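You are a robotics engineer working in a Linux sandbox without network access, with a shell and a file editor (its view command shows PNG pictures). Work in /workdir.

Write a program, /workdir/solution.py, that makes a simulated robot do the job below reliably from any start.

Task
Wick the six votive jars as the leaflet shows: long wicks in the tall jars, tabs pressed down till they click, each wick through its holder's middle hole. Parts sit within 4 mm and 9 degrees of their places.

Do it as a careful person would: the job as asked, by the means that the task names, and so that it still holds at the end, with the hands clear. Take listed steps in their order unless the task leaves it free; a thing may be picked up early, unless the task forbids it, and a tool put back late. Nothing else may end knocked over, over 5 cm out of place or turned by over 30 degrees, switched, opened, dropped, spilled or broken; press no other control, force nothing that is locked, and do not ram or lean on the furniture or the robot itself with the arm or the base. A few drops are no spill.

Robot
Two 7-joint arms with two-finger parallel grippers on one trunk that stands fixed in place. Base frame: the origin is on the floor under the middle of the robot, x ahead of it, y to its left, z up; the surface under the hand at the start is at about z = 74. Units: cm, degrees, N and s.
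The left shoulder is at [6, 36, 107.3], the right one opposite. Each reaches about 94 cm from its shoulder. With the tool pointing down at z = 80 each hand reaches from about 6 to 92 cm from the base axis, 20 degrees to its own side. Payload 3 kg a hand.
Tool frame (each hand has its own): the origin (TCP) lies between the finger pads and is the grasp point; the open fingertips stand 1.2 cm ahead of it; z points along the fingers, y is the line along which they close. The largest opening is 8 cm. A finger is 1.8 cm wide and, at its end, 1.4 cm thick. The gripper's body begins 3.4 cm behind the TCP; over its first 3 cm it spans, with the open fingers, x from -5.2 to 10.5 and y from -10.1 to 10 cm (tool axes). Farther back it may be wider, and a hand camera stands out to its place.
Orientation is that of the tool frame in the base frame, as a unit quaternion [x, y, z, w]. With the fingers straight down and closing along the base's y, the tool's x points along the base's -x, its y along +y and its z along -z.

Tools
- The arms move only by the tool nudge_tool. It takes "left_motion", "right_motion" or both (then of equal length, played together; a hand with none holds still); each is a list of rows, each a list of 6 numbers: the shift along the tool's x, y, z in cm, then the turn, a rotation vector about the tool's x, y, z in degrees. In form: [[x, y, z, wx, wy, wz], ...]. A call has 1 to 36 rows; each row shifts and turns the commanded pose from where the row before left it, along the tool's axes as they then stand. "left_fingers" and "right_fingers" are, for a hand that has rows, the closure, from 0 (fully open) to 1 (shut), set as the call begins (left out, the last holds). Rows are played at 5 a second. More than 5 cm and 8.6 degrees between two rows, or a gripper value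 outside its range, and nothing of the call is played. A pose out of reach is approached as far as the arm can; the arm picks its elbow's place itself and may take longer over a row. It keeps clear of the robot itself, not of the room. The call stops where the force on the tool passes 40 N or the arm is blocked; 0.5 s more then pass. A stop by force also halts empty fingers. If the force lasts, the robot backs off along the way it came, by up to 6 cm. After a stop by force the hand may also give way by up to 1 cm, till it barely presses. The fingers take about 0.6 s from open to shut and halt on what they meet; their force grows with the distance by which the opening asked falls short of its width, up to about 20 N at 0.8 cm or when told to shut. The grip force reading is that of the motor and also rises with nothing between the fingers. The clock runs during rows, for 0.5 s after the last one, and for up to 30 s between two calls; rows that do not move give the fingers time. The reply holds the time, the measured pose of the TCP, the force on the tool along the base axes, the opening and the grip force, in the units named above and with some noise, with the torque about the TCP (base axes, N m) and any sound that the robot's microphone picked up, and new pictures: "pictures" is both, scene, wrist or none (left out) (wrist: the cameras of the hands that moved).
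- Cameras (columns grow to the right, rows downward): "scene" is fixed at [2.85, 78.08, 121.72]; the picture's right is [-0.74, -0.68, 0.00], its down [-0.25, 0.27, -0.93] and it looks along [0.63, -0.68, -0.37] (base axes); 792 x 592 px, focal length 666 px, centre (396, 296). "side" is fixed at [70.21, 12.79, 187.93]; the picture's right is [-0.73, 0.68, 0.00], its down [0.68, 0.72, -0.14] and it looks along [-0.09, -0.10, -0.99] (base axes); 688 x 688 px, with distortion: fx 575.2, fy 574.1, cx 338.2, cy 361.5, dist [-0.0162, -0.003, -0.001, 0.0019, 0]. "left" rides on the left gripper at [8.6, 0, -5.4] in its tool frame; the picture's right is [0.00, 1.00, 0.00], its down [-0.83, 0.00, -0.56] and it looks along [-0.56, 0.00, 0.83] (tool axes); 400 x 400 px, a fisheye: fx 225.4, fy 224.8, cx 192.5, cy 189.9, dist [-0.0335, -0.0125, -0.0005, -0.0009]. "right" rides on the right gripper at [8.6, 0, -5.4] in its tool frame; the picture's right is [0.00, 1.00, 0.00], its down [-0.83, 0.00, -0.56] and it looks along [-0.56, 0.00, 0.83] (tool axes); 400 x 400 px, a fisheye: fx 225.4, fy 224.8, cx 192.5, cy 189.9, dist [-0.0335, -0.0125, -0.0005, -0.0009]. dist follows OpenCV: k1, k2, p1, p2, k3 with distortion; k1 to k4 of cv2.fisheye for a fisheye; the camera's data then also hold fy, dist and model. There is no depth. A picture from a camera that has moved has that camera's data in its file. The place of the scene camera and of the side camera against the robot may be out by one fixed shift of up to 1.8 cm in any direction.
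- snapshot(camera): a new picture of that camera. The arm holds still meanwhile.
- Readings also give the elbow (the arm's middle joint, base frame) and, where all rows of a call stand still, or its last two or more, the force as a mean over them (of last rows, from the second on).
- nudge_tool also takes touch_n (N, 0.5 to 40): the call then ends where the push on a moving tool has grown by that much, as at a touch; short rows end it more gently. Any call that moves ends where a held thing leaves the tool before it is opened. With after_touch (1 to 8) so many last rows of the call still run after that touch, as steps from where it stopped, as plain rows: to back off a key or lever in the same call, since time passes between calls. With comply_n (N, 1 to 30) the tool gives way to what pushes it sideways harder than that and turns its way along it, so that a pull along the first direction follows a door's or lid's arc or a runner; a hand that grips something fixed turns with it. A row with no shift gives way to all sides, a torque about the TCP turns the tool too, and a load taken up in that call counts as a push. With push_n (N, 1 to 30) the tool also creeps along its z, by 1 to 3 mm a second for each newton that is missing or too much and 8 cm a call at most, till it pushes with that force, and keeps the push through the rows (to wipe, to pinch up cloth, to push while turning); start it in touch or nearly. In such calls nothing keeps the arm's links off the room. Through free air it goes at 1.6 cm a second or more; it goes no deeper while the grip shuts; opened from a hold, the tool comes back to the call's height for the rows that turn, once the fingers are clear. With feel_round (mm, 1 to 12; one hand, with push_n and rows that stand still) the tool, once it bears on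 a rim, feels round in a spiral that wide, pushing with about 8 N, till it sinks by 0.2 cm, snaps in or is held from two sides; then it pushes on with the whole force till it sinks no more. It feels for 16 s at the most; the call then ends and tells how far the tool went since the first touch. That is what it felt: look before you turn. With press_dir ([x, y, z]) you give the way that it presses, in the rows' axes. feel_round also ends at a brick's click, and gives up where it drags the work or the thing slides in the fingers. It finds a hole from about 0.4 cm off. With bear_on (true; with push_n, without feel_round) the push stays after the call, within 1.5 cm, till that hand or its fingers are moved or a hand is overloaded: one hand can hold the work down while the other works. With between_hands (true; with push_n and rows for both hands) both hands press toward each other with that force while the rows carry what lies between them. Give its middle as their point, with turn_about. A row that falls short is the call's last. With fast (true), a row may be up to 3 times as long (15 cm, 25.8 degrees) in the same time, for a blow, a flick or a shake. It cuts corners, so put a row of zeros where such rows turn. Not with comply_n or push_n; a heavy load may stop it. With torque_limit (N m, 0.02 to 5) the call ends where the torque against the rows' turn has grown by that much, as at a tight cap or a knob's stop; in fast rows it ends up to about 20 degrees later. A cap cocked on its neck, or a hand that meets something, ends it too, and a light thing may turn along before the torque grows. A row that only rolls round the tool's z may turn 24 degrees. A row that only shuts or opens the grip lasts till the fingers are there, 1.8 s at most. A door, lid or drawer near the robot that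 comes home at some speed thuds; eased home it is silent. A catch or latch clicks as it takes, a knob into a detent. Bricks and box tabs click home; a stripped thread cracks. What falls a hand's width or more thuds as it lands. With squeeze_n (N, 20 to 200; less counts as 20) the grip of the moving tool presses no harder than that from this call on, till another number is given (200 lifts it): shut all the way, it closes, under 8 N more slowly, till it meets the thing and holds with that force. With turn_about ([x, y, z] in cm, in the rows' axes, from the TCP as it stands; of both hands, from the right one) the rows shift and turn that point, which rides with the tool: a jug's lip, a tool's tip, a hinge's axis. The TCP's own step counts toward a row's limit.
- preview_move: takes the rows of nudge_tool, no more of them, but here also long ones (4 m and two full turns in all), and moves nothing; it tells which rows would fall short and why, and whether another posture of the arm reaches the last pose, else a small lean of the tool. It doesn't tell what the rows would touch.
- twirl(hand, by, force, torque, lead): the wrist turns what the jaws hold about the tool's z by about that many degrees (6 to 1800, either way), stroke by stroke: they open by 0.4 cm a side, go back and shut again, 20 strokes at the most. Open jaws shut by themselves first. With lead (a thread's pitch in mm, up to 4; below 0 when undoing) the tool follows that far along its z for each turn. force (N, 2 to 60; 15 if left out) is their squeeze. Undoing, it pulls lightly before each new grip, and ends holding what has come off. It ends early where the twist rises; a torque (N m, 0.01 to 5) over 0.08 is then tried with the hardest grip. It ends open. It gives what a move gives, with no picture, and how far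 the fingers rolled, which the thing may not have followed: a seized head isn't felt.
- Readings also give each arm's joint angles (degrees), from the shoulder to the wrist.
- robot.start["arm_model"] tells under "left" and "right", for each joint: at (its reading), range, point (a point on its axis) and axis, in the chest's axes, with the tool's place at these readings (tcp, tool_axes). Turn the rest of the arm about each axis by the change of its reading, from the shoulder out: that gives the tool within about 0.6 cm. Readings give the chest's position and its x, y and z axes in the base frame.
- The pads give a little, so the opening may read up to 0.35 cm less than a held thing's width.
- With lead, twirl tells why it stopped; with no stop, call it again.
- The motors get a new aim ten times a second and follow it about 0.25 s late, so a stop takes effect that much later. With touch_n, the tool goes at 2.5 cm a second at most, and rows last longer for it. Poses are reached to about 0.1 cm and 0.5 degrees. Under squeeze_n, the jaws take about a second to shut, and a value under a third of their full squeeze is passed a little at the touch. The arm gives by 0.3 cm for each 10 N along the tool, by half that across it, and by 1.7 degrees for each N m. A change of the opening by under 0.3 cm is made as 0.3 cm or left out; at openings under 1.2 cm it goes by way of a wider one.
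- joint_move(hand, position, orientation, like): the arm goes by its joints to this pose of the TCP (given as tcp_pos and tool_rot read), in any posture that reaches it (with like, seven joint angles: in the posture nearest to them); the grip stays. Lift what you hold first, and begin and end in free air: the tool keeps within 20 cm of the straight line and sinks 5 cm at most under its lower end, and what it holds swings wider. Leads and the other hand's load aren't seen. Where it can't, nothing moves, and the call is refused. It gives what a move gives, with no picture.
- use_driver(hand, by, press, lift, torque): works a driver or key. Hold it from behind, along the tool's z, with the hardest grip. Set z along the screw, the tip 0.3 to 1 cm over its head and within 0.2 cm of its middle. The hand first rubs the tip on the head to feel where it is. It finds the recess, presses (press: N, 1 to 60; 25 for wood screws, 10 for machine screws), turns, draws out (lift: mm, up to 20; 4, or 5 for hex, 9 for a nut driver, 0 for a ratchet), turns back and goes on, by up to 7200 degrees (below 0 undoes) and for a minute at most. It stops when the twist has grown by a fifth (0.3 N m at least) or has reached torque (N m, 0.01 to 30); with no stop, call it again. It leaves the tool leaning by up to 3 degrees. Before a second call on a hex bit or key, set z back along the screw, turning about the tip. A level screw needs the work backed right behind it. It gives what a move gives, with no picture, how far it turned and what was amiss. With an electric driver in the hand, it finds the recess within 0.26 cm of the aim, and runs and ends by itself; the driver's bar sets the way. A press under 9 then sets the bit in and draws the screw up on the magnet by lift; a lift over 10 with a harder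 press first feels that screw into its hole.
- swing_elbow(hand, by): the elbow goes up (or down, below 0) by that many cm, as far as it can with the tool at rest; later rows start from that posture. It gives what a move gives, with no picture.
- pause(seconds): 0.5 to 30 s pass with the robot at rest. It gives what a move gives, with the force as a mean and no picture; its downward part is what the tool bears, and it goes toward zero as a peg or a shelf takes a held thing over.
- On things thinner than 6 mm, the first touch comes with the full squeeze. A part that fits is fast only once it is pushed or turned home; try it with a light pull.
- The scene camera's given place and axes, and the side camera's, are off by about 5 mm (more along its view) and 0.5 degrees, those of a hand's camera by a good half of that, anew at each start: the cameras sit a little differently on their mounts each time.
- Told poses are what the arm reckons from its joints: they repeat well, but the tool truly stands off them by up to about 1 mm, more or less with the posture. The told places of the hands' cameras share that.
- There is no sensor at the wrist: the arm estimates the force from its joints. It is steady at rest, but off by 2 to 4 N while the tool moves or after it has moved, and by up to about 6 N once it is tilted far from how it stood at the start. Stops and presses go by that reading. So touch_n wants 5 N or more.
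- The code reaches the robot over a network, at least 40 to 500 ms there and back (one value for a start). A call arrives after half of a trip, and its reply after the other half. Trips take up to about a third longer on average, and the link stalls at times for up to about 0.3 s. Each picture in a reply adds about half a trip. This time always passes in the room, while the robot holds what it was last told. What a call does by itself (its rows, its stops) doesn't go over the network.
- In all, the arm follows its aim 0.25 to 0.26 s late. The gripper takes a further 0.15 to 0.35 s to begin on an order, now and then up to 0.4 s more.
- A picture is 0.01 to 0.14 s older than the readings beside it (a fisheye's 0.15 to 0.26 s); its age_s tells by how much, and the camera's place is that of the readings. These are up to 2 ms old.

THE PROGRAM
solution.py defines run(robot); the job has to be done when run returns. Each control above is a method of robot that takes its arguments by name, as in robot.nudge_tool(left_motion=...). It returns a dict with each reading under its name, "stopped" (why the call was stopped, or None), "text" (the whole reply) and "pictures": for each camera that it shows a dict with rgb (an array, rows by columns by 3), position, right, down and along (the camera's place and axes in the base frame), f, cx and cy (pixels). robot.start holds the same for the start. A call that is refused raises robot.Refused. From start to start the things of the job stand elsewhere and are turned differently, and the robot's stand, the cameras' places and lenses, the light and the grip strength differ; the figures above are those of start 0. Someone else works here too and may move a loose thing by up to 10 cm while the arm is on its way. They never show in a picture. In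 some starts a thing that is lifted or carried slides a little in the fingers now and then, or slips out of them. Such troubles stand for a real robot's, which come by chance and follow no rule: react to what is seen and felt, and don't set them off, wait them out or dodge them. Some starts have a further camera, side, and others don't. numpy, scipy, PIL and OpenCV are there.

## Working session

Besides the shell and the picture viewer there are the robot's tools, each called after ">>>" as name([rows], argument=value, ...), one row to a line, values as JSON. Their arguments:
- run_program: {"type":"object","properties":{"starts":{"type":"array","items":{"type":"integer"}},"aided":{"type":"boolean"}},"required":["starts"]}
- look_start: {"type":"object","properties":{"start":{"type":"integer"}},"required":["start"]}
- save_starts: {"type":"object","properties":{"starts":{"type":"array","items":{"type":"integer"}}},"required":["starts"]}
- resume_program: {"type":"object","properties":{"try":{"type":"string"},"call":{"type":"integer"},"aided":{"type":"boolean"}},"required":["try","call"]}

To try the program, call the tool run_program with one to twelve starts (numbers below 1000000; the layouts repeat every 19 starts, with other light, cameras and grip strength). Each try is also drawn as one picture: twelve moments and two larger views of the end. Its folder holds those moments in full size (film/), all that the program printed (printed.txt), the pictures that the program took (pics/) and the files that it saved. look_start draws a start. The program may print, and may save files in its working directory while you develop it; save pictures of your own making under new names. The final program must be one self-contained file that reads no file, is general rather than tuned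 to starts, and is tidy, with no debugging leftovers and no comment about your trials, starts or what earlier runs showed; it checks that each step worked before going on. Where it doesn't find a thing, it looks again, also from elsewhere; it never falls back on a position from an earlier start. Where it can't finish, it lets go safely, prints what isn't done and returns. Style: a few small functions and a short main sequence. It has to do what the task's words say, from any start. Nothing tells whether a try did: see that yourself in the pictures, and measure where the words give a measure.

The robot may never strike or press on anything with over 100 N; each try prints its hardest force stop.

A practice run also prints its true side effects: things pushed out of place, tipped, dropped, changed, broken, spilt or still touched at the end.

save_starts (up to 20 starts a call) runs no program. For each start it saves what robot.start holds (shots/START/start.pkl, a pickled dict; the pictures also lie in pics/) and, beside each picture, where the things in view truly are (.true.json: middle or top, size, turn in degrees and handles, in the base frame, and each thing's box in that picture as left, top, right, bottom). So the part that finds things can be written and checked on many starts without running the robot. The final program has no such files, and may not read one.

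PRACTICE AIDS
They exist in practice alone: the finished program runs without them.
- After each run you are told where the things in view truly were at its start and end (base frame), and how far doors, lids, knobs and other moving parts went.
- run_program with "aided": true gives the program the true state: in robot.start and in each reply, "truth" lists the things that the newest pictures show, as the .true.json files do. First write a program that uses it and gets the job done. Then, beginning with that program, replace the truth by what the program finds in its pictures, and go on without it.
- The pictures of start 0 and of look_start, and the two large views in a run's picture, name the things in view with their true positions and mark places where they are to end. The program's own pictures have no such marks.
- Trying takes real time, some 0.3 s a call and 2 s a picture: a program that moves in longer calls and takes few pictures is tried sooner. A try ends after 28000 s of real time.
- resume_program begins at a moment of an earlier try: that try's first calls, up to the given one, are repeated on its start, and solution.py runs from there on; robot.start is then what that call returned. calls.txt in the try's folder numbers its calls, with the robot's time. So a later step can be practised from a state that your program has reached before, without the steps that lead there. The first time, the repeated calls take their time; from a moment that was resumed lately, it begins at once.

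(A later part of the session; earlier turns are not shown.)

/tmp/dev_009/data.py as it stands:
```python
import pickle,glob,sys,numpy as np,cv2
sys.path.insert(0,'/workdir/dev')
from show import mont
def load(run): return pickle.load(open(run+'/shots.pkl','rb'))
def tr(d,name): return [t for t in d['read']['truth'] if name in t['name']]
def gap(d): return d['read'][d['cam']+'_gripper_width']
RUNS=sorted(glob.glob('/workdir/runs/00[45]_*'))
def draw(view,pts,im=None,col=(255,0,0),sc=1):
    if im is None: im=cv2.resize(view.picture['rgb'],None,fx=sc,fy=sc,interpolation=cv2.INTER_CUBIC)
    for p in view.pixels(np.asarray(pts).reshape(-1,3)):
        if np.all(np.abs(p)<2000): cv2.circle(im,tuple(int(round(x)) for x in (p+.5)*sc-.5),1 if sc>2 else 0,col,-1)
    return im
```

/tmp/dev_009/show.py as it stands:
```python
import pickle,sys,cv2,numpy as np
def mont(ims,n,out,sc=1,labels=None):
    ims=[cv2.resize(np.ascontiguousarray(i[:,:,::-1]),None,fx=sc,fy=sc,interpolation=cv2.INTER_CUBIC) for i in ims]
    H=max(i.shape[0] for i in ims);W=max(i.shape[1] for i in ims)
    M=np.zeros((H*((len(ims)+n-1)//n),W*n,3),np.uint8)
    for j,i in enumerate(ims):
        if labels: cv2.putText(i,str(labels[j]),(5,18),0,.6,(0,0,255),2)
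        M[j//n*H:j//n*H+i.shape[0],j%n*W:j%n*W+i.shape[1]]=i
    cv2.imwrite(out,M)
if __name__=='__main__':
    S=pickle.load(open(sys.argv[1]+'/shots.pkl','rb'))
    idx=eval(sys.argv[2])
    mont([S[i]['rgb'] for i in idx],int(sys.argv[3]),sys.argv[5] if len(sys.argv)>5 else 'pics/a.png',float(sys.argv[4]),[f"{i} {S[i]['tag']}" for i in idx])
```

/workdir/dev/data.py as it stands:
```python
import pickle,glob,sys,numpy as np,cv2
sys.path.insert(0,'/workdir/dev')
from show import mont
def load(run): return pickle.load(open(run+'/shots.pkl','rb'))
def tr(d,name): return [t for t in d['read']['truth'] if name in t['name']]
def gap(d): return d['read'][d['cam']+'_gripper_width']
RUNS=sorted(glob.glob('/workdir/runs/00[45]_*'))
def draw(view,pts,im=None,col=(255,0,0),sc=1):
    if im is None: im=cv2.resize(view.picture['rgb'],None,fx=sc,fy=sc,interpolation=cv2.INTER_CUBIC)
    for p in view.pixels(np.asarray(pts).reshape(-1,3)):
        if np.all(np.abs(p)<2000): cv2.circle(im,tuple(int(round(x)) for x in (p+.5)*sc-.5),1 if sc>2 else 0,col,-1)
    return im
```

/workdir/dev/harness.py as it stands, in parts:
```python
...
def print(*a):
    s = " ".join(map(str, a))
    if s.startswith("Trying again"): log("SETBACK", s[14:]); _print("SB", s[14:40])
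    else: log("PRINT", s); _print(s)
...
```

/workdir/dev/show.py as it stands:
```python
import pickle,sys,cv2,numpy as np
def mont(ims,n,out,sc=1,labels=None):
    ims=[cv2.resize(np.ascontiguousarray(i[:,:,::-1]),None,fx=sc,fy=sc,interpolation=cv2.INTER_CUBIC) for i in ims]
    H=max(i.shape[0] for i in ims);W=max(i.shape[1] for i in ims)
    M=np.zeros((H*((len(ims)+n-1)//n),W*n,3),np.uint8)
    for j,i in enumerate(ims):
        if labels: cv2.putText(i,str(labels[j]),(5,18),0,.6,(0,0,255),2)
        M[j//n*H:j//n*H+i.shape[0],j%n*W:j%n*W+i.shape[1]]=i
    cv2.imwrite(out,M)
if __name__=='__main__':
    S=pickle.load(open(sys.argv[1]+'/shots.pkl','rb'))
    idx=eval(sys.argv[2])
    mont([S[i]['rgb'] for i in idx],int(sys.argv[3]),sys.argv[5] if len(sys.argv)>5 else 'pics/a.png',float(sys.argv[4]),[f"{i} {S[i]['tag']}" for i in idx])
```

>>> run_program(starts=[42,43,44,45,46,47,48,49,50,51,52,53], aided=true)

```text
start 42: the program ran to its end; ended at 780 s after 388 calls; force stops 0; side effects: none; picture: runs/013_start42/film.png
truly, at the start (base frame, cm): pouring board middle [64.1, 10.8, 75.1], turned -109.0 degrees; tall votive jar middle [70.0, 39.3, 77.9], turned 157.0 degrees; small wick holder middle [60.9, -13.0, 76.5], turned 18.0 degrees; tall votive jar middle [54.9, 52.9, 77.9], turned 115.0 degrees; small wick holder middle [62.2, -17.1, 76.5], turned 18.0 degrees; tall votive jar middle [72.2, 52.0, 77.9], turned 8.0 degrees; small wick holder middle [63.5, -21.2, 76.5], turned 18.0 degrees; short votive jar middle [81.8, 44.0, 76.7], turned 97.0 degrees; small wick holder middle [64.8, -25.3, 76.5], turned 18.0 degrees; short votive jar middle [83.5, 30.8, 76.7], turned 90.0 degrees; small wick holder middle [66.1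, -29.4, 76.5], turned 18.0 degrees; short votive jar middle [57.2, 41.5, 76.7], turned -93.0 degrees; small wick holder middle [67.4, -33.5, 76.5], turned 18.0 degrees; long wick middle [78.9, -11.8, 79.7], turned 89.0 degrees; long wick middle [78.8, -15.8, 79.7], turned 89.0 degrees; long wick middle [78.8, -19.8, 79.7], turned 89.0 degrees
truly, at the end (base frame, cm): pouring board middle [64.1, 10.8, 75.1], turned -109.0 degrees; tall votive jar middle [65.5, -0.3, 78.9], turned 126.0 degrees; small wick holder middle [62.6, 22.0, 80.1], turned -19.0 degrees; tall votive jar middle [72.1, 18.8, 78.9], turned 87.0 degrees; small wick holder middle [72.1, 18.8, 82.5], turned -18.0 degrees; tall votive jar middle [68.7, 9.1, 78.9], turned -23.0 degrees; small wick holder middle [59.3, 12.6, 80.1], turned -19.0 degrees; short votive jar middle [59.4, 12.5, 77.7], turned 81.0 degrees; small wick holder middle [68.8, 9.2, 82.5], turned -19.0 degrees; short votive jar middle [62.6, 22.0, 77.7], turned 89.0 degrees; small wick holder middle [55.9, 2.9, 80.1], turned -21.0 degrees; short votive jar middle [56.0, 2.9, 77.7], turned -125.0 degrees; small wick holder middle [65.6, -0.3, 82.5], turned -19.0 degrees; long wick middle [72.1, 18.8, 80.5], turned 118.0 degrees; long wick middle [68.7, 9.1, 80.5], turned 102.0 degrees; long wick middle [65.5, -0.3, 80.5], turned 101.0 degrees
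SB a tall jar isn't where it 
All six jars are wicked.
VERDICT 0 bad; calls 388 clock 780

start 43: the program ran to its end; ended at 768 s after 367 calls; force stops 0; side effects: none; picture: runs/013_start43/film.png
truly, at the start (base frame, cm): pouring board middle [53.9, 14.7, 75.1], turned 167.0 degrees; tall votive jar middle [62.6, 32.7, 77.9], turned 93.0 degrees; small wick holder middle [50.7, -10.8, 76.5], turned 4.0 degrees; tall votive jar middle [44.0, 66.2, 77.9], turned 17.0 degrees; small wick holder middle [51.0, -15.1, 76.5], turned 4.0 degrees; tall votive jar middle [45.8, 55.4, 77.9], turned -170.0 degrees; small wick holder middle [51.3, -19.4, 76.5], turned 4.0 degrees; short votive jar middle [47.2, 36.6, 76.7], turned 149.0 degrees; small wick holder middle [51.6, -23.7, 76.5], turned 4.0 degrees; short votive jar middle [64.0, 53.0, 76.7], turned 79.0 degrees; small wick holder middle [51.9, -27.9, 76.5], turned 4.0 degrees; short votive jar middle [54.8, 48.1, 76.7], turned -155.0 degrees; small wick holder middle [52.2, -32.2, 76.5], turned 4.0 degrees; long wick middle [63.0, -8.0, 79.7], turned 86.0 degrees; long wick middle [62.7, -12.0, 79.7], turned 86.0 degrees; long wick middle [62.5, -16.0, 79.7], turned 86.0 degrees
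truly, at the end (base frame, cm): pouring board middle [53.9, 14.7, 75.1], turned 167.0 degrees; tall votive jar middle [62.5, 7.6, 78.9], turned 64.0 degrees; small wick holder middle [44.9, 21.7, 80.1], turned 79.0 degrees; tall votive jar middle [43.0, 12.0, 78.9], turned -43.0 degrees; small wick holder middle [54.7, 19.4, 80.1], turned 79.0 degrees; tall votive jar middle [52.7, 9.8, 78.9], turned 130.0 degrees; small wick holder middle [64.6, 17.4, 80.1], turned -101.0 degrees; short votive jar middle [64.7, 17.4, 77.7], turned 180.0 degrees; small wick holder middle [42.9, 11.9, 82.5], turned 78.0 degrees; short votive jar middle [45.1, 21.7, 77.7], turned 95.0 degrees; small wick holder middle [52.7, 9.9, 82.5], turned 78.0 degrees; short votive jar middle [54.9, 19.6, 77.7], turned -139.0 degrees; small wick holder middle [62.5, 7.6, 82.5], turned 78.0 degrees; long wick middle [43.0, 12.0, 80.5], turned 87.0 degrees; long wick middle [52.7, 9.8, 80.5], turned 99.0 degrees; long wick middle [62.5, 7.6, 80.5], turned 101.0 degrees
All six jars are wicked.
VERDICT 0 bad; calls 367 clock 768

start 44: the program ran to its end; ended at 641 s after 363 calls; force stops 0; side effects: none; picture: runs/013_start44/film.png
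truly, at the start (base frame, cm): pouring board middle [51.3, 13.6, 75.1], turned -98.0 degrees; tall votive jar middle [51.3, 36.7, 77.9], turned 35.0 degrees; small wick holder middle [36.2, -6.6, 76.5], turned -1.0 degrees; tall votive jar middle [62.4, 55.0, 77.9], turned -156.0 degrees; small wick holder middle [36.1, -10.9, 76.5], turned -1.0 degrees; tall votive jar middle [58.5, 67.3, 77.9], turned 169.0 degrees; small wick holder middle [36.0, -15.2, 76.5], turned -1.0 degrees; short votive jar middle [40.4, 46.8, 76.7], turned -60.0 degrees; small wick holder middle [36.0, -19.5, 76.5], turned -1.0 degrees; short votive jar middle [33.9, 26.3, 76.7], turned -107.0 degrees; small wick holder middle [35.9, -23.8, 76.5], turned -1.0 degrees; short votive jar middle [48.8, 57.5, 76.7], turned -138.0 degrees; small wick holder middle [35.9, -28.1, 76.5], turned -1.0 degrees; long wick middle [47.0, -7.0, 79.7], turned 97.0 degrees; long wick middle [47.5, -11.0, 79.7], turned 97.0 degrees; long wick middle [48.0, -15.0, 79.7], turned 97.0 degrees
truly, at the end (base frame, cm): pouring board middle [51.3, 13.6, 75.1], turned -98.0 degrees; tall votive jar middle [54.8, 3.1, 78.9], turned 5.0 degrees; small wick holder middle [57.6, 22.7, 82.5], turned -6.0 degrees; tall votive jar middle [56.2, 13.0, 78.9], turned 172.0 degrees; small wick holder middle [47.6, 24.5, 80.1], turned -9.0 degrees; tall votive jar middle [57.6, 22.9, 78.9], turned 127.0 degrees; small wick holder middle [56.2, 13.1, 82.5], turned -10.0 degrees; short votive jar middle [46.3, 14.4, 77.7], turned -104.0 degrees; small wick holder middle [46.2, 14.6, 80.1], turned -9.0 degrees; short votive jar middle [44.9, 4.5, 77.7], turned -136.0 degrees; small wick holder middle [54.9, 2.8, 82.5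], turned -8.0 degrees; short votive jar middle [47.7, 24.3, 77.7], turned 176.0 degrees; small wick holder middle [44.8, 4.6, 80.1], turned -9.0 degrees; long wick middle [57.6, 22.9, 80.5], turned 136.0 degrees; long wick middle [56.2, 13.0, 80.5], turned 112.0 degrees; long wick middle [54.8, 3.1, 80.5], turned 113.0 degrees
All six jars are wicked.
VERDICT 0 bad; calls 363 clock 641

start 45: the program ran to its end; ended at 678 s after 370 calls; force stops 0; side effects: none; picture: runs/013_start45/film.png
truly, at the start (base frame, cm): pouring board middle [58.7, 11.8, 75.1], turned -12.0 degrees; tall votive jar middle [44.4, 47.9, 77.9], turned -49.0 degrees; small wick holder middle [47.9, -8.5, 76.5], turned 26.0 degrees; tall votive jar middle [84.0, 36.8, 77.9], turned -16.0 degrees; small wick holder middle [49.8, -12.4, 76.5], turned 26.0 degrees; tall votive jar middle [67.8, 47.3, 77.9], turned -8.0 degrees; small wick holder middle [51.6, -16.3, 76.5], turned 26.0 degrees; short votive jar middle [60.0, 33.6, 76.7], turned -27.0 degrees; small wick holder middle [53.5, -20.2, 76.5], turned 26.0 degrees; short votive jar middle [42.9, 60.9, 76.7], turned -8.0 degrees; small wick holder middle [55.3, -24.0, 76.5], turned 26.0 degrees; short votive jar middle [55.8, 48.1, 76.7], turned -102.0 degrees; small wick holder middle [57.2, -27.9, 76.5], turned 26.0 degrees; long wick middle [72.7, -9.4, 79.7], turned 78.0 degrees; long wick middle [71.8, -13.3, 79.7], turned 78.0 degrees; long wick middle [71.0, -17.2, 79.7], turned 78.0 degrees
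truly, at the end (base frame, cm): pouring board middle [58.7, 11.8, 75.1], turned -12.0 degrees; tall votive jar middle [57.6, 6.8, 78.9], turned -95.0 degrees; small wick holder middle [49.9, 18.8, 80.1], turned 78.0 degrees; tall votive jar middle [48.0, 8.9, 78.9], turned -32.0 degrees; small wick holder middle [69.3, 14.6, 80.1], turned -101.0 degrees; tall votive jar middle [67.4, 4.7, 78.9], turned -53.0 degrees; small wick holder middle [59.6, 16.8, 80.1], turned 78.0 degrees; short votive jar middle [69.4, 14.6, 77.7], turned 4.0 degrees; small wick holder middle [47.9, 8.9, 82.5], turned 77.0 degrees; short votive jar middle [49.9, 18.7, 77.7], turned -8.0 degrees; small wick holder middle [67.3, 4.7, 82.5], turned 78.0 degrees; short votive jar middle [59.7, 16.7, 77.7], turned -86.0 degrees; small wick holder middle [57.6, 6.8, 82.5], turned 78.0 degrees; long wick middle [48.0, 8.9, 80.5], turned 93.0 degrees; long wick middle [57.6, 6.8, 80.5], turned 108.0 degrees; long wick middle [67.4, 4.7, 80.5], turned 93.0 degrees
All six jars are wicked.
VERDICT 0 bad; calls 370 clock 678

start 46: the program ran to its end; ended at 2620 s after 845 calls; force stops 0; side effects: none; picture: runs/013_start46/film.png
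truly, at the start (base frame, cm): pouring board middle [55.7, 21.5, 75.1], turned -92.0 degrees; tall votive jar middle [38.9, 18.5, 77.9], turned -20.0 degrees; small wick holder middle [47.3, 1.5, 76.5], turned -13.0 degrees; tall votive jar middle [56.9, 45.9, 77.9], turned 111.0 degrees; small wick holder middle [46.3, -2.7, 76.5], turned -13.0 degrees; tall votive jar middle [73.4, 61.7, 77.9], turned -52.0 degrees; small wick holder middle [45.3, -6.9, 76.5], turned -13.0 degrees; short votive jar middle [50.9, 57.9, 76.7], turned 65.0 degrees; small wick holder middle [44.3, -11.1, 76.5], turned -13.0 degrees; short votive jar middle [40.7, 42.5, 76.7], turned 48.0 degrees; small wick holder middle [43.3, -15.3, 76.5], turned -13.0 degrees; short votive jar middle [40.3, 58.1, 76.7], turned 174.0 degrees; small wick holder middle [42.3, -19.5, 76.5], turned -13.0 degrees; long wick middle [64.2, -6.9, 79.7], turned 76.0 degrees; long wick middle [63.3, -10.8, 79.7], turned 76.0 degrees; long wick middle [62.3, -14.7, 79.7], turned 76.0 degrees
truly, at the end (base frame, cm): pouring board middle [55.7, 21.5, 75.1], turned -92.0 degrees; tall votive jar middle [60.3, 11.4, 78.9], turned -20.0 degrees; small wick holder middle [47.3, 1.5, 76.5], turned -13.0 degrees; tall votive jar middle [60.6, 21.4, 78.9], turned 83.0 degrees; small wick holder middle [60.9, 31.6, 82.5], turned -2.0 degrees; tall votive jar middle [60.9, 31.4, 78.9], turned -68.0 degrees; small wick holder middle [50.9, 31.5, 80.1], turned 0.0 degrees; short votive jar middle [50.7, 21.8, 77.7], turned 20.0 degrees; small wick holder middle [60.7, 21.5, 82.5], turned -1.0 degrees; short votive jar middle [50.3, 11.6, 77.7], turned 3.0 degrees; small wick holder middle [48.3, 17.3, 76.2],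 turned 9.0 degrees; short votive jar middle [51.0, 31.7, 77.7], turned 145.0 degrees; small wick holder middle [50.9, 21.9, 80.1], turned -13.0 degrees; long wick middle [60.9, 31.4, 80.5], turned 112.0 degrees; long wick middle [60.6, 21.4, 80.5], turned 94.0 degrees; long wick middle [60.3, 11.4, 80.5], turned 87.0 degrees
SB a part slipped out of the 
SB a part slipped out of the 
SB a holder isn't where it wa
SB the fingers didn't get hol
SB the fingers didn't get hol
SB the fingers didn't get hol
SB the fingers didn't get hol
SB the fingers didn't get hol
SB the fingers didn't get hol
SB the fingers didn't get hol
SB the fingers didn't get hol
SB the fingers didn't get hol
SB the fingers didn't get hol
SB the fingers didn't get hol
SB the fingers didn't get hol
SB the fingers didn't get hol
SB the fingers didn't get hol
SB the fingers didn't get hol
SB the fingers didn't get hol
SB the fingers didn't get hol
SB the fingers didn't get hol
SB the fingers didn't get hol
SB the fingers didn't get hol
CRASH , line 1595, in call
    if _ST["calls"] > OPT.get("calls", 900) or _time.time() - _ST["t0"] > OPT.get("wall", 2100): raise KeyboardInterrupt("cap")
                                                                                                 ^^^^^^^^^^^^^^^^^^^^^^^^^^^^^^
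KeyboardInterrupt: cap

VERDICT 3 bad; calls 846 clock 2620

start 47: the program ran to its end; ended at 770 s after 380 calls; force stops 0; side effects: none; picture: runs/013_start47/film.png
truly, at the start (base frame, cm): pouring board middle [57.8, 23.4, 75.1], turned -163.0 degrees; tall votive jar middle [42.7, 43.8, 77.9], turned 176.0 degrees; small wick holder middle [48.7, -2.0, 76.5], turned 27.0 degrees; tall votive jar middle [72.9, 46.4, 77.9], turned 102.0 degrees; small wick holder middle [50.7, -5.8, 76.5], turned 27.0 degrees; tall votive jar middle [53.4, 50.2, 77.9], turned 25.0 degrees; small wick holder middle [52.6, -9.7, 76.5], turned 27.0 degrees; short votive jar middle [45.0, 52.2, 76.7], turned -87.0 degrees; small wick holder middle [54.6, -13.5, 76.5], turned 27.0 degrees; short votive jar middle [46.5, 64.4, 76.7], turned -47.0 degrees; small wick holder middle [56.5, -17.3, 76.5], turned 27.0 degrees; short votive jar middle [67.8, 75.5, 76.7], turned -142.0 degrees; small wick holder middle [58.5, -21.2, 76.5], turned 27.0 degrees; long wick middle [68.7, 4.2, 79.7], turned 107.0 degrees; long wick middle [69.9, 0.4, 79.7], turned 107.0 degrees; long wick middle [71.0, -3.5, 79.7], turned 107.0 degrees
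truly, at the end (base frame, cm): pouring board middle [57.8, 23.4, 75.1], turned -163.0 degrees; tall votive jar middle [49.6, 15.6, 78.9], turned 130.0 degrees; small wick holder middle [65.6, 30.8, 80.1], turned -73.0 degrees; tall votive jar middle [59.2, 18.5, 78.9], turned 86.0 degrees; small wick holder middle [56.1, 27.9, 80.1], turned -73.0 degrees; tall votive jar middle [68.7, 21.4, 78.9], turned -6.0 degrees; small wick holder middle [46.6, 25.0, 80.1], turned 108.0 degrees; short votive jar middle [46.7, 25.2, 77.7], turned -132.0 degrees; small wick holder middle [68.6, 21.3, 82.5], turned -75.0 degrees; short votive jar middle [56.2, 28.1, 77.7], turned -106.0 degrees; small wick holder middle [59.3, 18.5, 82.5], turned 107.0 degrees; short votive jar middle [65.8, 31.0, 77.7], turned 158.0 degrees; small wick holder middle [49.6, 15.6, 82.5], turned 107.0 degrees; long wick middle [49.6, 15.6, 80.5], turned 109.0 degrees; long wick middle [59.2, 18.5, 80.5], turned 129.0 degrees; long wick middle [68.7, 21.4, 80.5], turned 122.0 degrees
All six jars are wicked.
VERDICT 1 bad; calls 380 clock 770

start 48: the program ran to its end; ended at 747 s after 390 calls; force stops 0; side effects: none; picture: runs/013_start48/film.png
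truly, at the start (base frame, cm): pouring board middle [61.9, 16.6, 75.1], turned -3.0 degrees; tall votive jar middle [72.9, 33.0, 77.9], turned -151.0 degrees; small wick holder middle [62.2, -5.2, 76.5], turned -20.0 degrees; tall votive jar middle [75.8, 58.4, 77.9], turned -64.0 degrees; small wick holder middle [60.8, -9.3, 76.5], turned -20.0 degrees; tall votive jar middle [78.2, 70.2, 77.9], turned -129.0 degrees; small wick holder middle [59.3, -13.3, 76.5], turned -20.0 degrees; short votive jar middle [53.3, 38.9, 76.7], turned 21.0 degrees; small wick holder middle [57.8, -17.3, 76.5], turned -20.0 degrees; short votive jar middle [62.1, 54.7, 76.7], turned 42.0 degrees; small wick holder middle [56.3, -21.4, 76.5], turned -20.0 degrees; short votive jar middle [52.5, 67.6, 76.7], turned 143.0 degrees; small wick holder middle [54.9, -25.4, 76.5], turned -20.0 degrees; long wick middle [78.6, -4.0, 79.7], turned 87.0 degrees; long wick middle [78.3, -8.0, 79.7], turned 87.0 degrees; long wick middle [78.1, -12.0, 79.7], turned 87.0 degrees
truly, at the end (base frame, cm): pouring board middle [61.9, 16.6, 75.1], turned -3.0 degrees; tall votive jar middle [51.5, 12.2, 78.9], turned 180.0 degrees; small wick holder middle [72.4, 21.1, 80.1], turned -93.0 degrees; tall votive jar middle [71.5, 10.9, 78.9], turned -93.0 degrees; small wick holder middle [52.1, 22.3, 80.1], turned -95.0 degrees; tall votive jar middle [61.5, 11.6, 78.9], turned -172.0 degrees; small wick holder middle [62.4, 21.6, 80.1], turned -94.0 degrees; short votive jar middle [52.1, 22.1, 77.7], turned -25.0 degrees; small wick holder middle [71.5, 11.0, 82.5], turned -94.0 degrees; short votive jar middle [72.3, 21.0, 77.7], turned -17.0 degrees; small wick holder middle [51.7, 12.2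, 82.5], turned -93.0 degrees; short votive jar middle [62.2, 21.5, 77.7], turned 67.0 degrees; small wick holder middle [61.6, 11.7, 82.5], turned 86.0 degrees; long wick middle [61.5, 11.6, 80.5], turned 107.0 degrees; long wick middle [71.5, 10.9, 80.5], turned 92.0 degrees; long wick middle [51.5, 12.2, 80.5], turned 117.0 degrees
All six jars are wicked.
VERDICT 0 bad; calls 390 clock 747

start 49: the program ran to its end; ended at 959 s after 473 calls; force stops 0; side effects: none; picture: runs/013_start49/film.png
truly, at the start (base frame, cm): pouring board middle [58.9, 19.7, 75.1], turned -94.0 degrees; tall votive jar middle [47.2, 43.8, 77.9], turned 159.0 degrees; small wick holder middle [51.1, -1.7, 76.5], turned -3.0 degrees; tall votive jar middle [78.7, 53.1, 77.9], turned -56.0 degrees; small wick holder middle [50.9, -6.0, 76.5], turned -3.0 degrees; tall votive jar middle [49.2, 66.6, 77.9], turned -46.0 degrees; small wick holder middle [50.6, -10.3, 76.5], turned -3.0 degrees; short votive jar middle [73.1, 63.2, 76.7], turned 21.0 degrees; small wick holder middle [50.3, -14.6, 76.5], turned -3.0 degrees; short votive jar middle [61.6, 68.1, 76.7], turned -123.0 degrees; small wick holder middle [50.1, -18.9, 76.5], turned -3.0 degrees; short votive jar middle [55.5, 53.5, 76.7], turned 32.0 degrees; small wick holder middle [49.8, -23.2, 76.5], turned -3.0 degrees; long wick middle [70.5, -6.8, 79.7], turned 79.0 degrees; long wick middle [69.7, -10.7, 79.7], turned 79.0 degrees; long wick middle [68.9, -14.7, 79.7], turned 79.0 degrees
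truly, at the end (base frame, cm): pouring board middle [58.9, 19.7, 75.1], turned -94.0 degrees; tall votive jar middle [63.0, 9.4, 78.9], turned 115.0 degrees; small wick holder middle [52.9, 10.3, 80.1], turned -4.0 degrees; tall votive jar middle [63.9, 19.4, 78.9], turned -85.0 degrees; small wick holder middle [64.5, 29.4, 82.5], turned -4.0 degrees; tall votive jar middle [64.6, 29.3, 78.9], turned -76.0 degrees; small wick holder middle [54.5, 30.2, 80.1], turned -4.0 degrees; short votive jar middle [53.8, 20.2, 77.7], turned -9.0 degrees; small wick holder middle [63.9, 19.6, 82.5], turned -3.0 degrees; short votive jar middle [54.6, 30.1, 77.7], turned -153.0 degrees; small wick holder middle [53.8, 20.3, 80.1], turned -3.0 degrees; short votive jar middle [53.0, 10.2, 77.7], turned -133.0 degrees; small wick holder middle [63.1, 9.6, 82.5], turned -4.0 degrees; long wick middle [64.6, 29.3, 80.5], turned 97.0 degrees; long wick middle [63.9, 19.4, 80.5], turned 93.0 degrees; long wick middle [63.0, 9.4, 80.5], turned 94.0 degrees
SB a part slipped out of the 
SB a part slipped out of the 
SB a holder didn't go over it
All six jars are wicked.
VERDICT 0 bad; calls 473 clock 959

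start 50: the program ran to its end; ended at 650 s after 371 calls; force stops 0; side effects: none; picture: runs/013_start50/film.png
truly, at the start (base frame, cm): pouring board middle [62.9, 26.0, 75.1], turned 5.0 degrees; tall votive jar middle [74.6, 44.4, 77.9], turned 101.0 degrees; small wick holder middle [58.7, 7.2, 76.5], turned -17.0 degrees; tall votive jar middle [65.2, 54.5, 77.9], turned -16.0 degrees; small wick holder middle [57.5, 3.1, 76.5], turned -17.0 degrees; tall votive jar middle [59.1, 67.4, 77.9], turned 1.0 degrees; small wick holder middle [56.2, -1.1, 76.5], turned -17.0 degrees; short votive jar middle [62.4, 75.5, 76.7], turned 76.0 degrees; small wick holder middle [55.0, -5.2, 76.5], turned -17.0 degrees; short votive jar middle [74.8, 66.7, 76.7], turned 72.0 degrees; small wick holder middle [53.7, -9.3, 76.5], turned -17.0 degrees; short votive jar middle [51.7, 77.5, 76.7], turned 41.0 degrees; small wick holder middle [52.5, -13.4, 76.5], turned -17.0 degrees; long wick middle [74.7, 6.0, 79.7], turned 86.0 degrees; long wick middle [74.4, 2.0, 79.7], turned 86.0 degrees; long wick middle [74.1, -2.0, 79.7], turned 86.0 degrees
truly, at the end (base frame, cm): pouring board middle [62.9, 26.0, 75.1], turned 5.0 degrees; tall votive jar middle [53.3, 20.1, 78.9], turned 87.0 degrees; small wick holder middle [72.4, 31.1, 80.6], turned -89.0 degrees; tall votive jar middle [63.3, 21.0, 78.9], turned -46.0 degrees; small wick holder middle [62.1, 30.8, 80.1], turned -86.0 degrees; tall votive jar middle [73.2, 22.0, 78.9], turned -47.0 degrees; small wick holder middle [52.2, 30.1, 80.1], turned -85.0 degrees; short votive jar middle [62.3, 30.9, 77.7], turned -16.0 degrees; small wick holder middle [73.2, 21.9, 82.5],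 turned -85.0 degrees; short votive jar middle [52.4, 30.0, 77.7], turned 11.0 degrees; small wick holder middle [63.4, 20.9, 82.5], turned -85.0 degrees; short votive jar middle [72.4, 31.9, 78.3], turned 42.0 degrees; small wick holder middle [53.1, 20.0, 82.5], turned -86.0 degrees; long wick middle [53.3, 20.1, 80.5], turned 90.0 degrees; long wick middle [63.3, 21.0, 80.5], turned 102.0 degrees; long wick middle [73.2, 22.0, 80.5], turned 105.0 degrees
All six jars are wicked.
VERDICT 3 bad; calls 371 clock 650

start 51: the program ran to its end; ended at 1908 s after 615 calls; force stops 0; side effects: none; picture: runs/013_start51/film.png
truly, at the start (base frame, cm): pouring board middle [68.7, 21.6, 75.1], turned 6.0 degrees; tall votive jar middle [67.3, 51.1, 77.9], turned -178.0 degrees; small wick holder middle [59.3, -1.2, 76.5], turned 12.0 degrees; tall votive jar middle [84.1, 51.3, 77.9], turned 91.0 degrees; small wick holder middle [60.2, -5.4, 76.5], turned 12.0 degrees; tall votive jar middle [61.6, 42.3, 77.9], turned 53.0 degrees; small wick holder middle [61.1, -9.6, 76.5], turned 12.0 degrees; short votive jar middle [77.1, 70.7, 76.7], turned -64.0 degrees; small wick holder middle [62.0, -13.8, 76.5], turned 12.0 degrees; short votive jar middle [52.8, 52.4, 76.7], turned 47.0 degrees; small wick holder middle [62.9, -18.0, 76.5], turned 12.0 degrees; short votive jar middle [74.8, 41.4, 76.7], turned 88.0 degrees; small wick holder middle [63.9, -22.2, 76.5], turned 12.0 degrees; long wick middle [77.7, -5.7, 79.7], turned 102.0 degrees; long wick middle [78.6, -9.6, 79.7], turned 102.0 degrees; long wick middle [79.4, -13.5, 79.7], turned 102.0 degrees
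truly, at the end (base frame, cm): pouring board middle [68.7, 21.5, 75.1], turned 6.0 degrees; tall votive jar middle [79.2, 17.7, 78.9], turned 151.0 degrees; small wick holder middle [78.0, 27.6, 80.1], turned -77.0 degrees; tall votive jar middle [69.3, 16.5, 78.9], turned 62.0 degrees; small wick holder middle [77.9, 27.4, 80.4], turned -84.0 degrees; tall votive jar middle [59.3, 15.4, 78.9], turned 38.0 degrees; small wick holder middle [67.9, 26.4, 80.1], turned -83.0 degrees; short votive jar middle [68.1, 26.5, 77.7], turned -141.0 degrees; small wick holder middle [58.0, 25.2, 80.1], turned -83.0 degrees; short votive jar middle [78.1, 27.6, 77.7], turned -33.0 degrees; small wick holder middle [79.1, 17.6, 82.5], turned -84.0 degrees; short votive jar middle [58.1, 25.3, 77.7], turned 44.0 degrees; small wick holder middle [69.2, 16.4, 82.5], turned 96.0 degrees; long wick middle [69.3, 16.5, 80.5], turned 114.0 degrees; long wick middle [59.3, 15.4, 80.5], turned 130.0 degrees; long wick middle [79.2, 17.7, 80.5], turned 101.0 degrees
SB a short jar has moved.
SB a part slipped out of the 
Not fitted: ['holder']
VERDICT 2 bad; calls 615 clock 1908

start 52: the program ran to its end; ended at 841 s after 398 calls; force stops 0; side effects: none; picture: runs/013_start52/film.png
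truly, at the start (base frame, cm): pouring board middle [56.6, 18.2, 75.1], turned 179.0 degrees; tall votive jar middle [47.9, 46.6, 77.9], turned 162.0 degrees; small wick holder middle [53.4, 2.6, 76.5], turned -17.0 degrees; tall votive jar middle [58.1, 61.1, 77.9], turned -30.0 degrees; small wick holder middle [52.2, -1.5, 76.5], turned -17.0 degrees; tall votive jar middle [60.9, 72.3, 77.9], turned -108.0 degrees; small wick holder middle [50.9, -5.6, 76.5], turned -17.0 degrees; short votive jar middle [51.0, 33.1, 76.7], turned 93.0 degrees; small wick holder middle [49.7, -9.7, 76.5], turned -17.0 degrees; short votive jar middle [65.5, 47.1, 76.7], turned 97.0 degrees; small wick holder middle [48.4, -13.8, 76.5], turned -17.0 degrees; short votive jar middle [45.7, 61.5, 76.7], turned 57.0 degrees; small wick holder middle [47.2, -17.9, 76.5], turned -17.0 degrees; long wick middle [77.8, 1.7, 79.7], turned 64.0 degrees; long wick middle [76.0, -1.9, 79.7], turned 64.0 degrees; long wick middle [74.3, -5.5, 79.7], turned 64.0 degrees
truly, at the end (base frame, cm): pouring board middle [56.6, 18.2, 75.1], turned 179.0 degrees; tall votive jar middle [66.6, 13.1, 78.9], turned 134.0 degrees; small wick holder middle [46.5, 13.3, 82.5], turned -91.0 degrees; tall votive jar middle [46.4, 13.3, 78.9], turned -88.0 degrees; small wick holder middle [66.5, 23.0, 80.1], turned -92.0 degrees; tall votive jar middle [56.5, 13.1, 78.9], turned -154.0 degrees; small wick holder middle [56.4, 23.1, 80.1], turned -91.0 degrees; short votive jar middle [66.5, 23.0, 77.7], turned 44.0 degrees; small wick holder middle [46.5, 23.2, 80.1], turned -90.0 degrees; short votive jar middle [46.6, 23.3, 77.7], turned 37.0 degrees; small wick holder middle [66.4, 13.1, 82.5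], turned -90.0 degrees; short votive jar middle [56.6, 23.2, 77.7], turned -18.0 degrees; small wick holder middle [56.6, 13.1, 82.5], turned -92.0 degrees; long wick middle [66.6, 13.1, 80.5], turned 68.0 degrees; long wick middle [46.4, 13.3, 80.5], turned 67.0 degrees; long wick middle [56.5, 13.1, 80.5], turned 73.0 degrees
All six jars are wicked.
VERDICT 0 bad; calls 398 clock 841

start 53: the program ran to its end; ended at 856 s after 395 calls; force stops 0; side effects: none; picture: runs/013_start53/film.png
truly, at the start (base frame, cm): pouring board middle [69.4, 16.7, 75.1], turned -91.0 degrees; tall votive jar middle [61.0, 62.1, 77.9], turned 120.0 degrees; small wick holder middle [62.7, -10.7, 76.5], turned 0.0 degrees; tall votive jar middle [79.6, 68.6, 77.9], turned 141.0 degrees; small wick holder middle [62.6, -15.0, 76.5], turned 0.0 degrees; tall votive jar middle [69.6, 58.1, 77.9], turned -175.0 degrees; small wick holder middle [62.6, -19.3, 76.5], turned 0.0 degrees; short votive jar middle [75.8, 48.7, 76.7], turned 48.0 degrees; small wick holder middle [62.6, -23.6, 76.5], turned 0.0 degrees; short votive jar middle [57.7, 44.6, 76.7], turned -122.0 degrees; small wick holder middle [62.6, -27.9, 76.5], turned 0.0 degrees; short votive jar middle [57.0, 53.2, 76.7], turned -178.0 degrees; small wick holder middle [62.5, -32.2, 76.5], turned 0.0 degrees; long wick middle [71.6, -5.8, 79.7], turned 93.0 degrees; long wick middle [71.8, -9.8, 79.7], turned 93.0 degrees; long wick middle [72.1, -13.8, 79.7], turned 93.0 degrees
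truly, at the end (base frame, cm): pouring board middle [69.4, 16.7, 75.1], turned -91.0 degrees; tall votive jar middle [74.4, 16.6, 78.9], turned 75.0 degrees; small wick holder middle [74.5, 26.6, 82.5], turned -1.0 degrees; tall votive jar middle [74.5, 26.6, 78.9], turned 111.0 degrees; small wick holder middle [64.6, 26.8, 80.1], turned 0.0 degrees; tall votive jar middle [74.2, 6.5, 78.9], turned 155.0 degrees; small wick holder middle [74.3, 16.5, 82.5], turned -1.0 degrees; short votive jar middle [64.4, 16.7, 77.7], turned 20.0 degrees; small wick holder middle [64.5, 16.8, 80.1], turned 0.0 degrees; short votive jar middle [64.3, 6.7, 77.7], turned -167.0 degrees; small wick holder middle [74.2, 6.5, 82.5], turned -2.0 degrees; short votive jar middle [64.7, 26.8, 77.7], turned 166.0 degrees; small wick holder middle [64.4, 6.6, 80.1], turned -1.0 degrees; long wick middle [74.5, 26.6, 80.5], turned 105.0 degrees; long wick middle [74.4, 16.6, 80.5], turned 103.0 degrees; long wick middle [74.2, 6.5, 80.5], turned 104.0 degrees
SB a part slipped out of the 
All six jars are wicked.
VERDICT 0 bad; calls 395 clock 855
```

```bash
cd /workdir && grep VERDICT runs/013_start47/log.txt runs/013_start50/log.txt | grep -v PRINT | cut -c1-400; echo; grep -v "stops so far" runs/013_start50/log.txt | sed -E 's/ +/ /g' | awk '/PICK left <short jar/{n++} n==1' | cut -c1-250 | head -16; echo ...;  grep -v "stops so far" runs/013_start50/log.txt | sed -E 's/ +/ /g' | grep -E "lower left|pushed" | cut -c1-200 | sed -n '1,60p' | grep -E "short|holder"
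```

```text
runs/013_start47/log.txt: 770.0 #380 VERDICT [('small wick holder', [65.6, 30.8, 80.1], np.float64(0.43), -73.0, 0)]
runs/013_start50/log.txt: 649.9 #371 VERDICT [('small wick holder', [72.4, 31.1, 80.6], np.float64(0.75), -89.0, 16), ('small wick holder', [62.1, 30.8, 80.1], np.float64(0.41), -86.0, 0), ('short votive jar', [72.4, 31.9, 78.3], np.float64(0.05), 42.0, 16)]

 210.0 #100 PICK left <short jar [74.18 66.66 76.7 ] y0 l0 s0.54 | err [-0.62 -0.04 0. ]> (0, 0, -0.8) [74.18 66.66 78.6 15. 0. ] gap 8.0 skew 0 cost 0.1
 216.8 #102 shot 29 left [74.18 66.66 83.82 15. 0. ] assemble/fit_all/advance/pick
 216.8 #102 confirm <short jar [74.18 66.66 76.7 ] y0 l0 s0.54 | err [-0.62 -0.04 0. ]> -> <short jar [74.73 66.82 76.7 ] y0 l0 s0.73 | err [-0.07 0.12 0. ]>
 220.4 #105 lower left -0.03 [1.9 0.2 0.2] 
 222.4 #106 got 5.68 <short jar [74.75 66.77 76.7 ] y0 l0 s0.73 | err [-0.05 -0.03 0. ]>
 228.6 #109 shot 30 left [ 52.38 29.95 82.79 -45. 0.34] assemble/fit_all/advance/seat_jar
 228.6 #109 load <short jar [52.58 29.84 80.77] y-60 l0 s0.73 | err [-0.02 0.04 -0.03]> -> <short jar [52.58 29.84 80.77] y-60 l0 s0.73 | err [-0.02 0.04 -0.03]>
 228.6 #109 confirm <board [62.8 26.01 75.1 ] y6 l0 s0.46 | err [-0.1 0.01 0. ] dy1> -> <board [62.76 26.09 75.1 ] y6 l0 s0.48 | err [-0.14 0.09 0. ] dy1>
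 232.3 #112 lower left 0.02 [ 1.3 -0.3 0.8] <short jar [52.36 30.04 77.72] y-61 l0 s0.73 | err [-0.04 0.04 0.02]>
 237.2 #116 shot 31 left [ 52.39 30. 84.61 -45.03 0.57] assemble/fit_all/advance/seat_jar/release
 237.2 #116 confirm <short jar [52.32 30.09 77.7 ] y0 l0 s0.00 | err [0.02 0.09 0. ]> -> <short jar [52.25 30.06 77.7 ] y0 l0 s0.67 | err [-0.05 0.06 0. ]>
 237.2 #116 DONE seat_jar
...
 232.3 #112 lower left 0.02 [ 1.3 -0.3 0.8] <short jar [52.36 30.04 77.72] y-61 l0 s0.73 | err [-0.04 0.04 0.02]>
 257.8 #129 lower left 0.0 [1.3 1.3 0.5] <short jar [62.34 30.99 77.7 ] y-90 l0 s0.72 | err [ 0.04 -0.01 0. ]>
 284.9 #147 lower left 0.01 [ 3. 0.5 -0.5] <short jar [72.3 31.96 77.71] y1 l0 s0.72 | err [-0. -0.04 0.01]>
 381.8 #209 lower left 0.07 [ 1.1 -0.1 -1.2] <short wick [52.33 30.02 79.32] y15 l1 s0.62>
 408.2 #224 lower left -0.11 [2. 0.4 0. ] <short wick [62.26 30.99 79.14] y30 l0 s0.56>
 433.8 #239 lower left 0.17 [1.6 0.7 3.1] <short wick [72.22 31.97 79.42] y30 l0 s0.63>
 463.0 #257 lower left 0.04 [3.7 1.2 0.8] <holder [72.1 32.02 80.09] y95 l0 s0.76 | err [ 0. 0.12 -0.01] dy0>
 493.2 #277 lower left 0.03 [ 1.9 -1.3 1.9] <holder [62.17 30.95 80.08] y96 l0 s0.78 | err [-0.03 0.05 -0.02] dy-0>
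 523.1 #297 lower left 0.03 [2.8 0.2 1.3] <holder [52.24 30.12 80.08] y96 l0 s0.79 | err [ 0.04 0.12 -0.02] dy1>
 554.3 #317 lower left 0.03 [0.3 0.4 0.8] <holder [73.12 22. 82.48] y96 l0 s0.79 | err [ 0.02 0.1 -0.02] dy1>
 585.2 #337 lower left 0.03 [ 1.5 0.5 -0.2] <holder [63.12 21.02 82.48] y95 l0 s0.80 | err [ 0.02 0.12 -0.02] dy0>
 613.6 #356 lower left 0.05 [2.1 2.2 1.5] <holder [53.33 20.16 82.5 ] y96 l0 s0.80 | err [ 0.03 0.16 -0. ] dy-0>
```

```bash
cd /workdir && grep -v "stops so far" runs/013_start50/log.txt | sed -E 's/ +/ /g' | awk '$1>425 && $1<475 || $1>620' | cut -c1-260; cat > /tmp/tr.py <<'E'
import sys; sys.path.insert(0,'dev')
from data import *
S=load(sys.argv[1]); last=None; c=np.array(eval(sys.argv[2]))
for i,d in enumerate(S):
    T=[(t['name'][:12],t['centre'],t['tilt']) for t in d['read']['truth'] if np.linalg.norm(np.array(t['centre'][:2])-c)<2.5]
    if T!=last: print(i,d['call'],d['tag'][-30:],T)
    last=T
E
python /tmp/tr.py runs/013_start50 "[72.4,31.9]"
```

```text
 <board [62.77 25.69 75.1 ] y6 l0 s0.56 | err [-0.13 -0.31 0. ] dy1> 
 <short jar [74.18 66.66 76.7 ] y0 l0 s0.54 | err [-0.62 -0.04 0. ]> 
 <tall jar [65.26 54.08 77.9 ] y0 l0 s0.60 | err [ 0.06 -0.42 -0. ]> 
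 <short jar [62.15 74.83 76.7 ] y0 l0 s0.54 | err [-0.25 -0.67 0. ]> 
 <tall jar [74.07 44.25 77.9 ] y0 l0 s0.60 | err [-0.53 -0.15 -0. ]> 
 <short jar [51.69 76.77 76.7 ] y0 l0 s0.50 | err [-0.01 -0.73 0. ]> 
 <tall jar [58.87 66.87 77.9 ] y0 l0 s0.42 | err [-0.23 -0.53 -0. ]>
 <board [62.78 26.03 75.1 ] y5 l0 s0.64 | err [-0.12 0.03 0. ] dy0> 
 <short jar [74.18 66.66 76.7 ] y0 l0 s0.54 | err [-0.62 -0.04 0. ]> 
 <tall jar [65.26 54.08 77.9 ] y0 l0 s0.60 | err [ 0.06 -0.42 -0. ]> 
 <short jar [62.15 74.83 76.7 ] y0 l0 s0.54 | err [-0.25 -0.67 0. ]> 
 <tall jar [74.07 44.25 77.9 ] y0 l0 s0.60 | err [-0.53 -0.15 -0. ]> 
 <short jar [51.69 76.77 76.7 ] y0 l0 s0.50 | err [-0.01 -0.73 0. ]> 
 <tall jar [58.87 66.87 77.9 ] y0 l0 s0.42 | err [-0.23 -0.53 -0. ]> 
 <short wick [ 73.13 -14.02 78.55] y0 l0 s0.64> 
 <short wick [ 73.42 -10.01 78.55] y0 l0 s0.67> 
 <short wick [73.7 -5.99 78.55] y0 l0 s0.66> 
 <long wick [73.99 -1.97 79.75] y0 l0 s0.71 | err [-0.11 0.03 0.05]> 
 <long wick [74.33 2.03 79.75] y0 l0 s0.69 | err [-0.07 0.03 0.05]> 
 <long wick [74.57 5.99 79.75] y0 l0 s0.69 | err [-0.13 -0.01 0.05]> 
 <holder [ 52.49 -13.43 76.45] y163 l0 s0.00 | err [-0.01 -0.03 -0.05] dy0> 
 <holder [53.72 -9.31 76.45] y163 l0 s0.00 | err [ 0.02 -0.01 -0.05] dy0> 
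 <holder [54.95 -5.19 76.45] y163 l0 s0.00 | err [-0.05 0.01 -0.05] dy0> 
 <holder [56.19 -1.07 76.45] y163 l0 s0.00 | err [-0.01 0.03 -0.05] dy0> 
 <holder [57.42 3.05 76.45] y163 l0 s0.00 | err [-0.08 -0.05 -0.05] dy0> 
 <holder [58.65 7.17 76.45] y163 l0 s0.00 | err [-0.05 -0.03 -0.05] dy0>
 429.8 #236 shot 49 left [72. 32.03 89.61 0. 20. ] assemble/fit_all/advance/press_wick
 429.8 #236 load <short wick [72.29 31.95 86.02] y30 l0 s0.63> -> <short wick [72.29 31.95 86.02] y30 l0 s0.63>
 429.8 #236 confirm <short jar [72.21 32.01 77.7 ] y0 l0 s0.72 | err [-0.09 0.11 0. ]> -> <short jar [72.17 32.03 77.7 ] y0 l0 s0.65 | err [-0.13 0.13 0. ]>
 433.8 #239 lower left 0.17 [1.6 0.7 3.1] <short wick [72.22 31.97 79.42] y30 l0 s0.63>
 435.6 #240 !! ['heard: snap'] 
 435.6 #240 pushed (22,) {} [72.23 31.99 82.87] snap
 438.1 #241 DONE press_wick
 438.1 #242 PICK left <holder [58.65 7.17 76.45] y163 l0 s0.00 | err [-0.05 -0.03 -0.05] dy0> (0, 0, -0.1) [ 58.65 7.17 77.7 -16.66 0. ] gap 2.6 skew 0 cost 0.3
 444.9 #245 shot 50 left [ 58.65 7.17 82.72 -16.66 0. ] assemble/fit_all/advance/pick
 444.9 #245 confirm <holder [58.65 7.17 76.45] y163 l0 s0.00 | err [-0.05 -0.03 -0.05] dy0> -> <holder [58.66 7.24 76.45] y163 l0 s0.76 | err [-0.04 0.04 -0.05] dy0>
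 448.2 #248 lower left 0.03 [2.9 0.3 0. ] 
 449.9 #249 got 1.38 <holder [58.65 7.18 76.45] y163 l0 s0.76 | err [-0.05 -0.02 -0.05] dy0>
 455.8 #252 shot 51 left [ 75.65 32.44 86.3 -84.64 0. ] assemble/fit_all/advance/thread_holder/looks_from
 458.1 #254 shot 52 left [ 68.68 31.77 86.3 -84.64 0. ] assemble/fit_all/advance/thread_holder/looks_from
 458.1 #254 load <holder [68.74 31.55 84.96] y95 l0 s0.76 | err [ 0.04 0.05 -0.04] dy0> -> <holder [68.74 31.55 84.96] y95 l0 s0.76 | err [ 0.04 0.05 -0.04] dy0>
 458.1 #254 confirm <short wick [72.17 32.03 79.25] y0 l0 s0.00> -> <short wick [72.12 32.04 79.25] y0 l0 s0.41>
 463.0 #257 lower left 0.04 [3.7 1.2 0.8] <holder [72.1 32.02 80.09] y95 l0 s0.76 | err [ 0. 0.12 -0.01] dy0>
 467.8 #261 shot 53 left [ 72.1 32.1 86.34 -84.89 -0.09] assemble/fit_all/advance/thread_holder/release
 467.8 #261 confirm <holder [72.12 32.04 80.05] y96 l0 s0.00 | err [-0.28 0.94 -0.55] dy5 tilt16> -> <holder [72.28 32.06 80.05] y94 l0 s0.37 | err [-0.12 0.96 -0.55] dy3 tilt16>
 467.8 #261 DONE thread_holder
 467.8 #262 PICK left <holder [57.42 3.05 76.45] y163 l0 s0.00 | err [-0.08 -0.05 -0.05] dy0> (0, 0, -0.1) [ 57.42 3.05 77.7 -16.66 0. ] gap 2.6 skew 0 cost 0.3
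 473.5 #264 shot 54 left [ 57.42 3.05 83.03 -16.66 0. ] assemble/fit_all/advance/pick
 473.5 #264 confirm <holder [57.42 3.05 76.45] y163 l0 s0.00 | err [-0.08 -0.05 -0.05] dy0> -> <holder [57.41 3.12 76.45] y163 l0 s0.78 | err [-0.09 0.02 -0.05] dy0>
 623.0 #363 shot 74 left [ 63.6 24.81 92.35 -54.95 -25. ] assemble/inspect/measure_board/look_at/looks_from
 629.4 #365 shot 75 left [ 63.97 26.92 92.35 35.05 -25. ] assemble/inspect/measure_board/look_at/looks_from
 629.4 #365 confirm <board [62.73 26.05 75.1 ] y6 l0 s0.39 | err [-0.17 0.05 0. ] dy1> -> <board [62.74 26.11 75.1 ] y5 l0 s0.42 | err [-0.16 0.11 0. ] dy-0>
 629.4 #365 board <board [62.74 26.11 75.1 ] y5 l0 s0.42 | err [-0.16 0.11 0. ] dy-0>
 629.4 #365 confirm <holder [53.03 20.24 82.45] y94 l0 s0.75 | err [-0.07 0.24 -0.05] dy0> -> <holder [53.12 20.13 82.45] y94 l0 s0.71 | err [ 0.02 0.13 -0.05] dy0>
 629.4 #365 confirm <holder [63.29 20.97 82.45] y94 l0 s0.71 | err [-0.11 0.07 -0.05] dy-1> -> <holder [63.36 20.94 82.45] y95 l0 s0.56 | err [-0.04 0.04 -0.05] dy-0>
 629.4 #365 confirm <holder [73.08 21.88 82.45] y95 l0 s0.69 | err [-0.12 -0.02 -0.05] dy-0> -> <holder [73.11 21.97 82.45] y95 l0 s0.42 | err [-0.09 0.07 -0.05] dy-0>
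 629.4 #365 confirm <holder [52.2 30.22 80.05] y94 l0 s0.69 | err [-0. 0.12 -0.05] dy-1> -> <holder [52.19 30.13 80.05] y95 l0 s0.68 | err [-0.01 0.03 -0.05] dy-0>
 629.4 #365 confirm <holder [62.03 30.88 80.05] y94 l0 s0.65 | err [-0.07 0.08 -0.05] dy-0> -> <holder [62. 30.83 80.05] y94 l0 s0.59 | err [-0.1 0.03 -0.05] dy0>
 629.4 #365 confirm <holder [72.34 32.03 80.05] y94 l0 s0.37 | err [-0.06 0.93 -0.55] dy3 tilt16> -> None
 635.8 #367 shot 76 left [ 71.9 32.52 91.97 -48.43 -10. ] assemble/inspect/look_at/looks_from
 642.2 #369 shot 77 left [ 71.85 31.58 91.93 41.57 -10. ] assemble/inspect/look_at/looks_from
 642.2 #369 confirm <holder [72.34 32.03 80.05] y94 l0 s0.37 | err [-0.06 0.93 -0.55] dy3 tilt16> -> <holder [72.44 31.94 80.05] y90 l0 s0.32 | err [ 0.04 0.84 -0.55] dy-1 tilt16>
 649.9 #371 PRINT All six jars are wicked.
 649.9 #371 VERDICT [('small wick holder', [72.4, 31.1, 80.6], np.float64(0.75), -89.0, 16), ('small wick holder', [62.1, 30.8, 80.1], np.float64(0.41), -86.0, 0), ('short votive jar', [72.4, 31.9, 78.3], np.float64(0.05), 42.0, 16)]
 649.9 #371 PRINT VERDICT 3 bad; calls 371 clock 650
 649.9 #371 real 618 cpu 33
0 3 survey/looks_from []
36 143 emble/fit_all/advance/seat_jar [('short votive', [72.2, 31.9, 80.7], 0)]
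37 151 t_all/advance/seat_jar/release [('short votive', [72.3, 31.9, 77.7], 0)]
50 245 assemble/fit_all/advance/pick [('short votive', [72.3, 32.0, 77.7], 0)]
53 261 /advance/thread_holder/release [('small wick h', [72.4, 31.1, 80.6], 16), ('short votive', [72.4, 31.9, 78.3], 16)]
```

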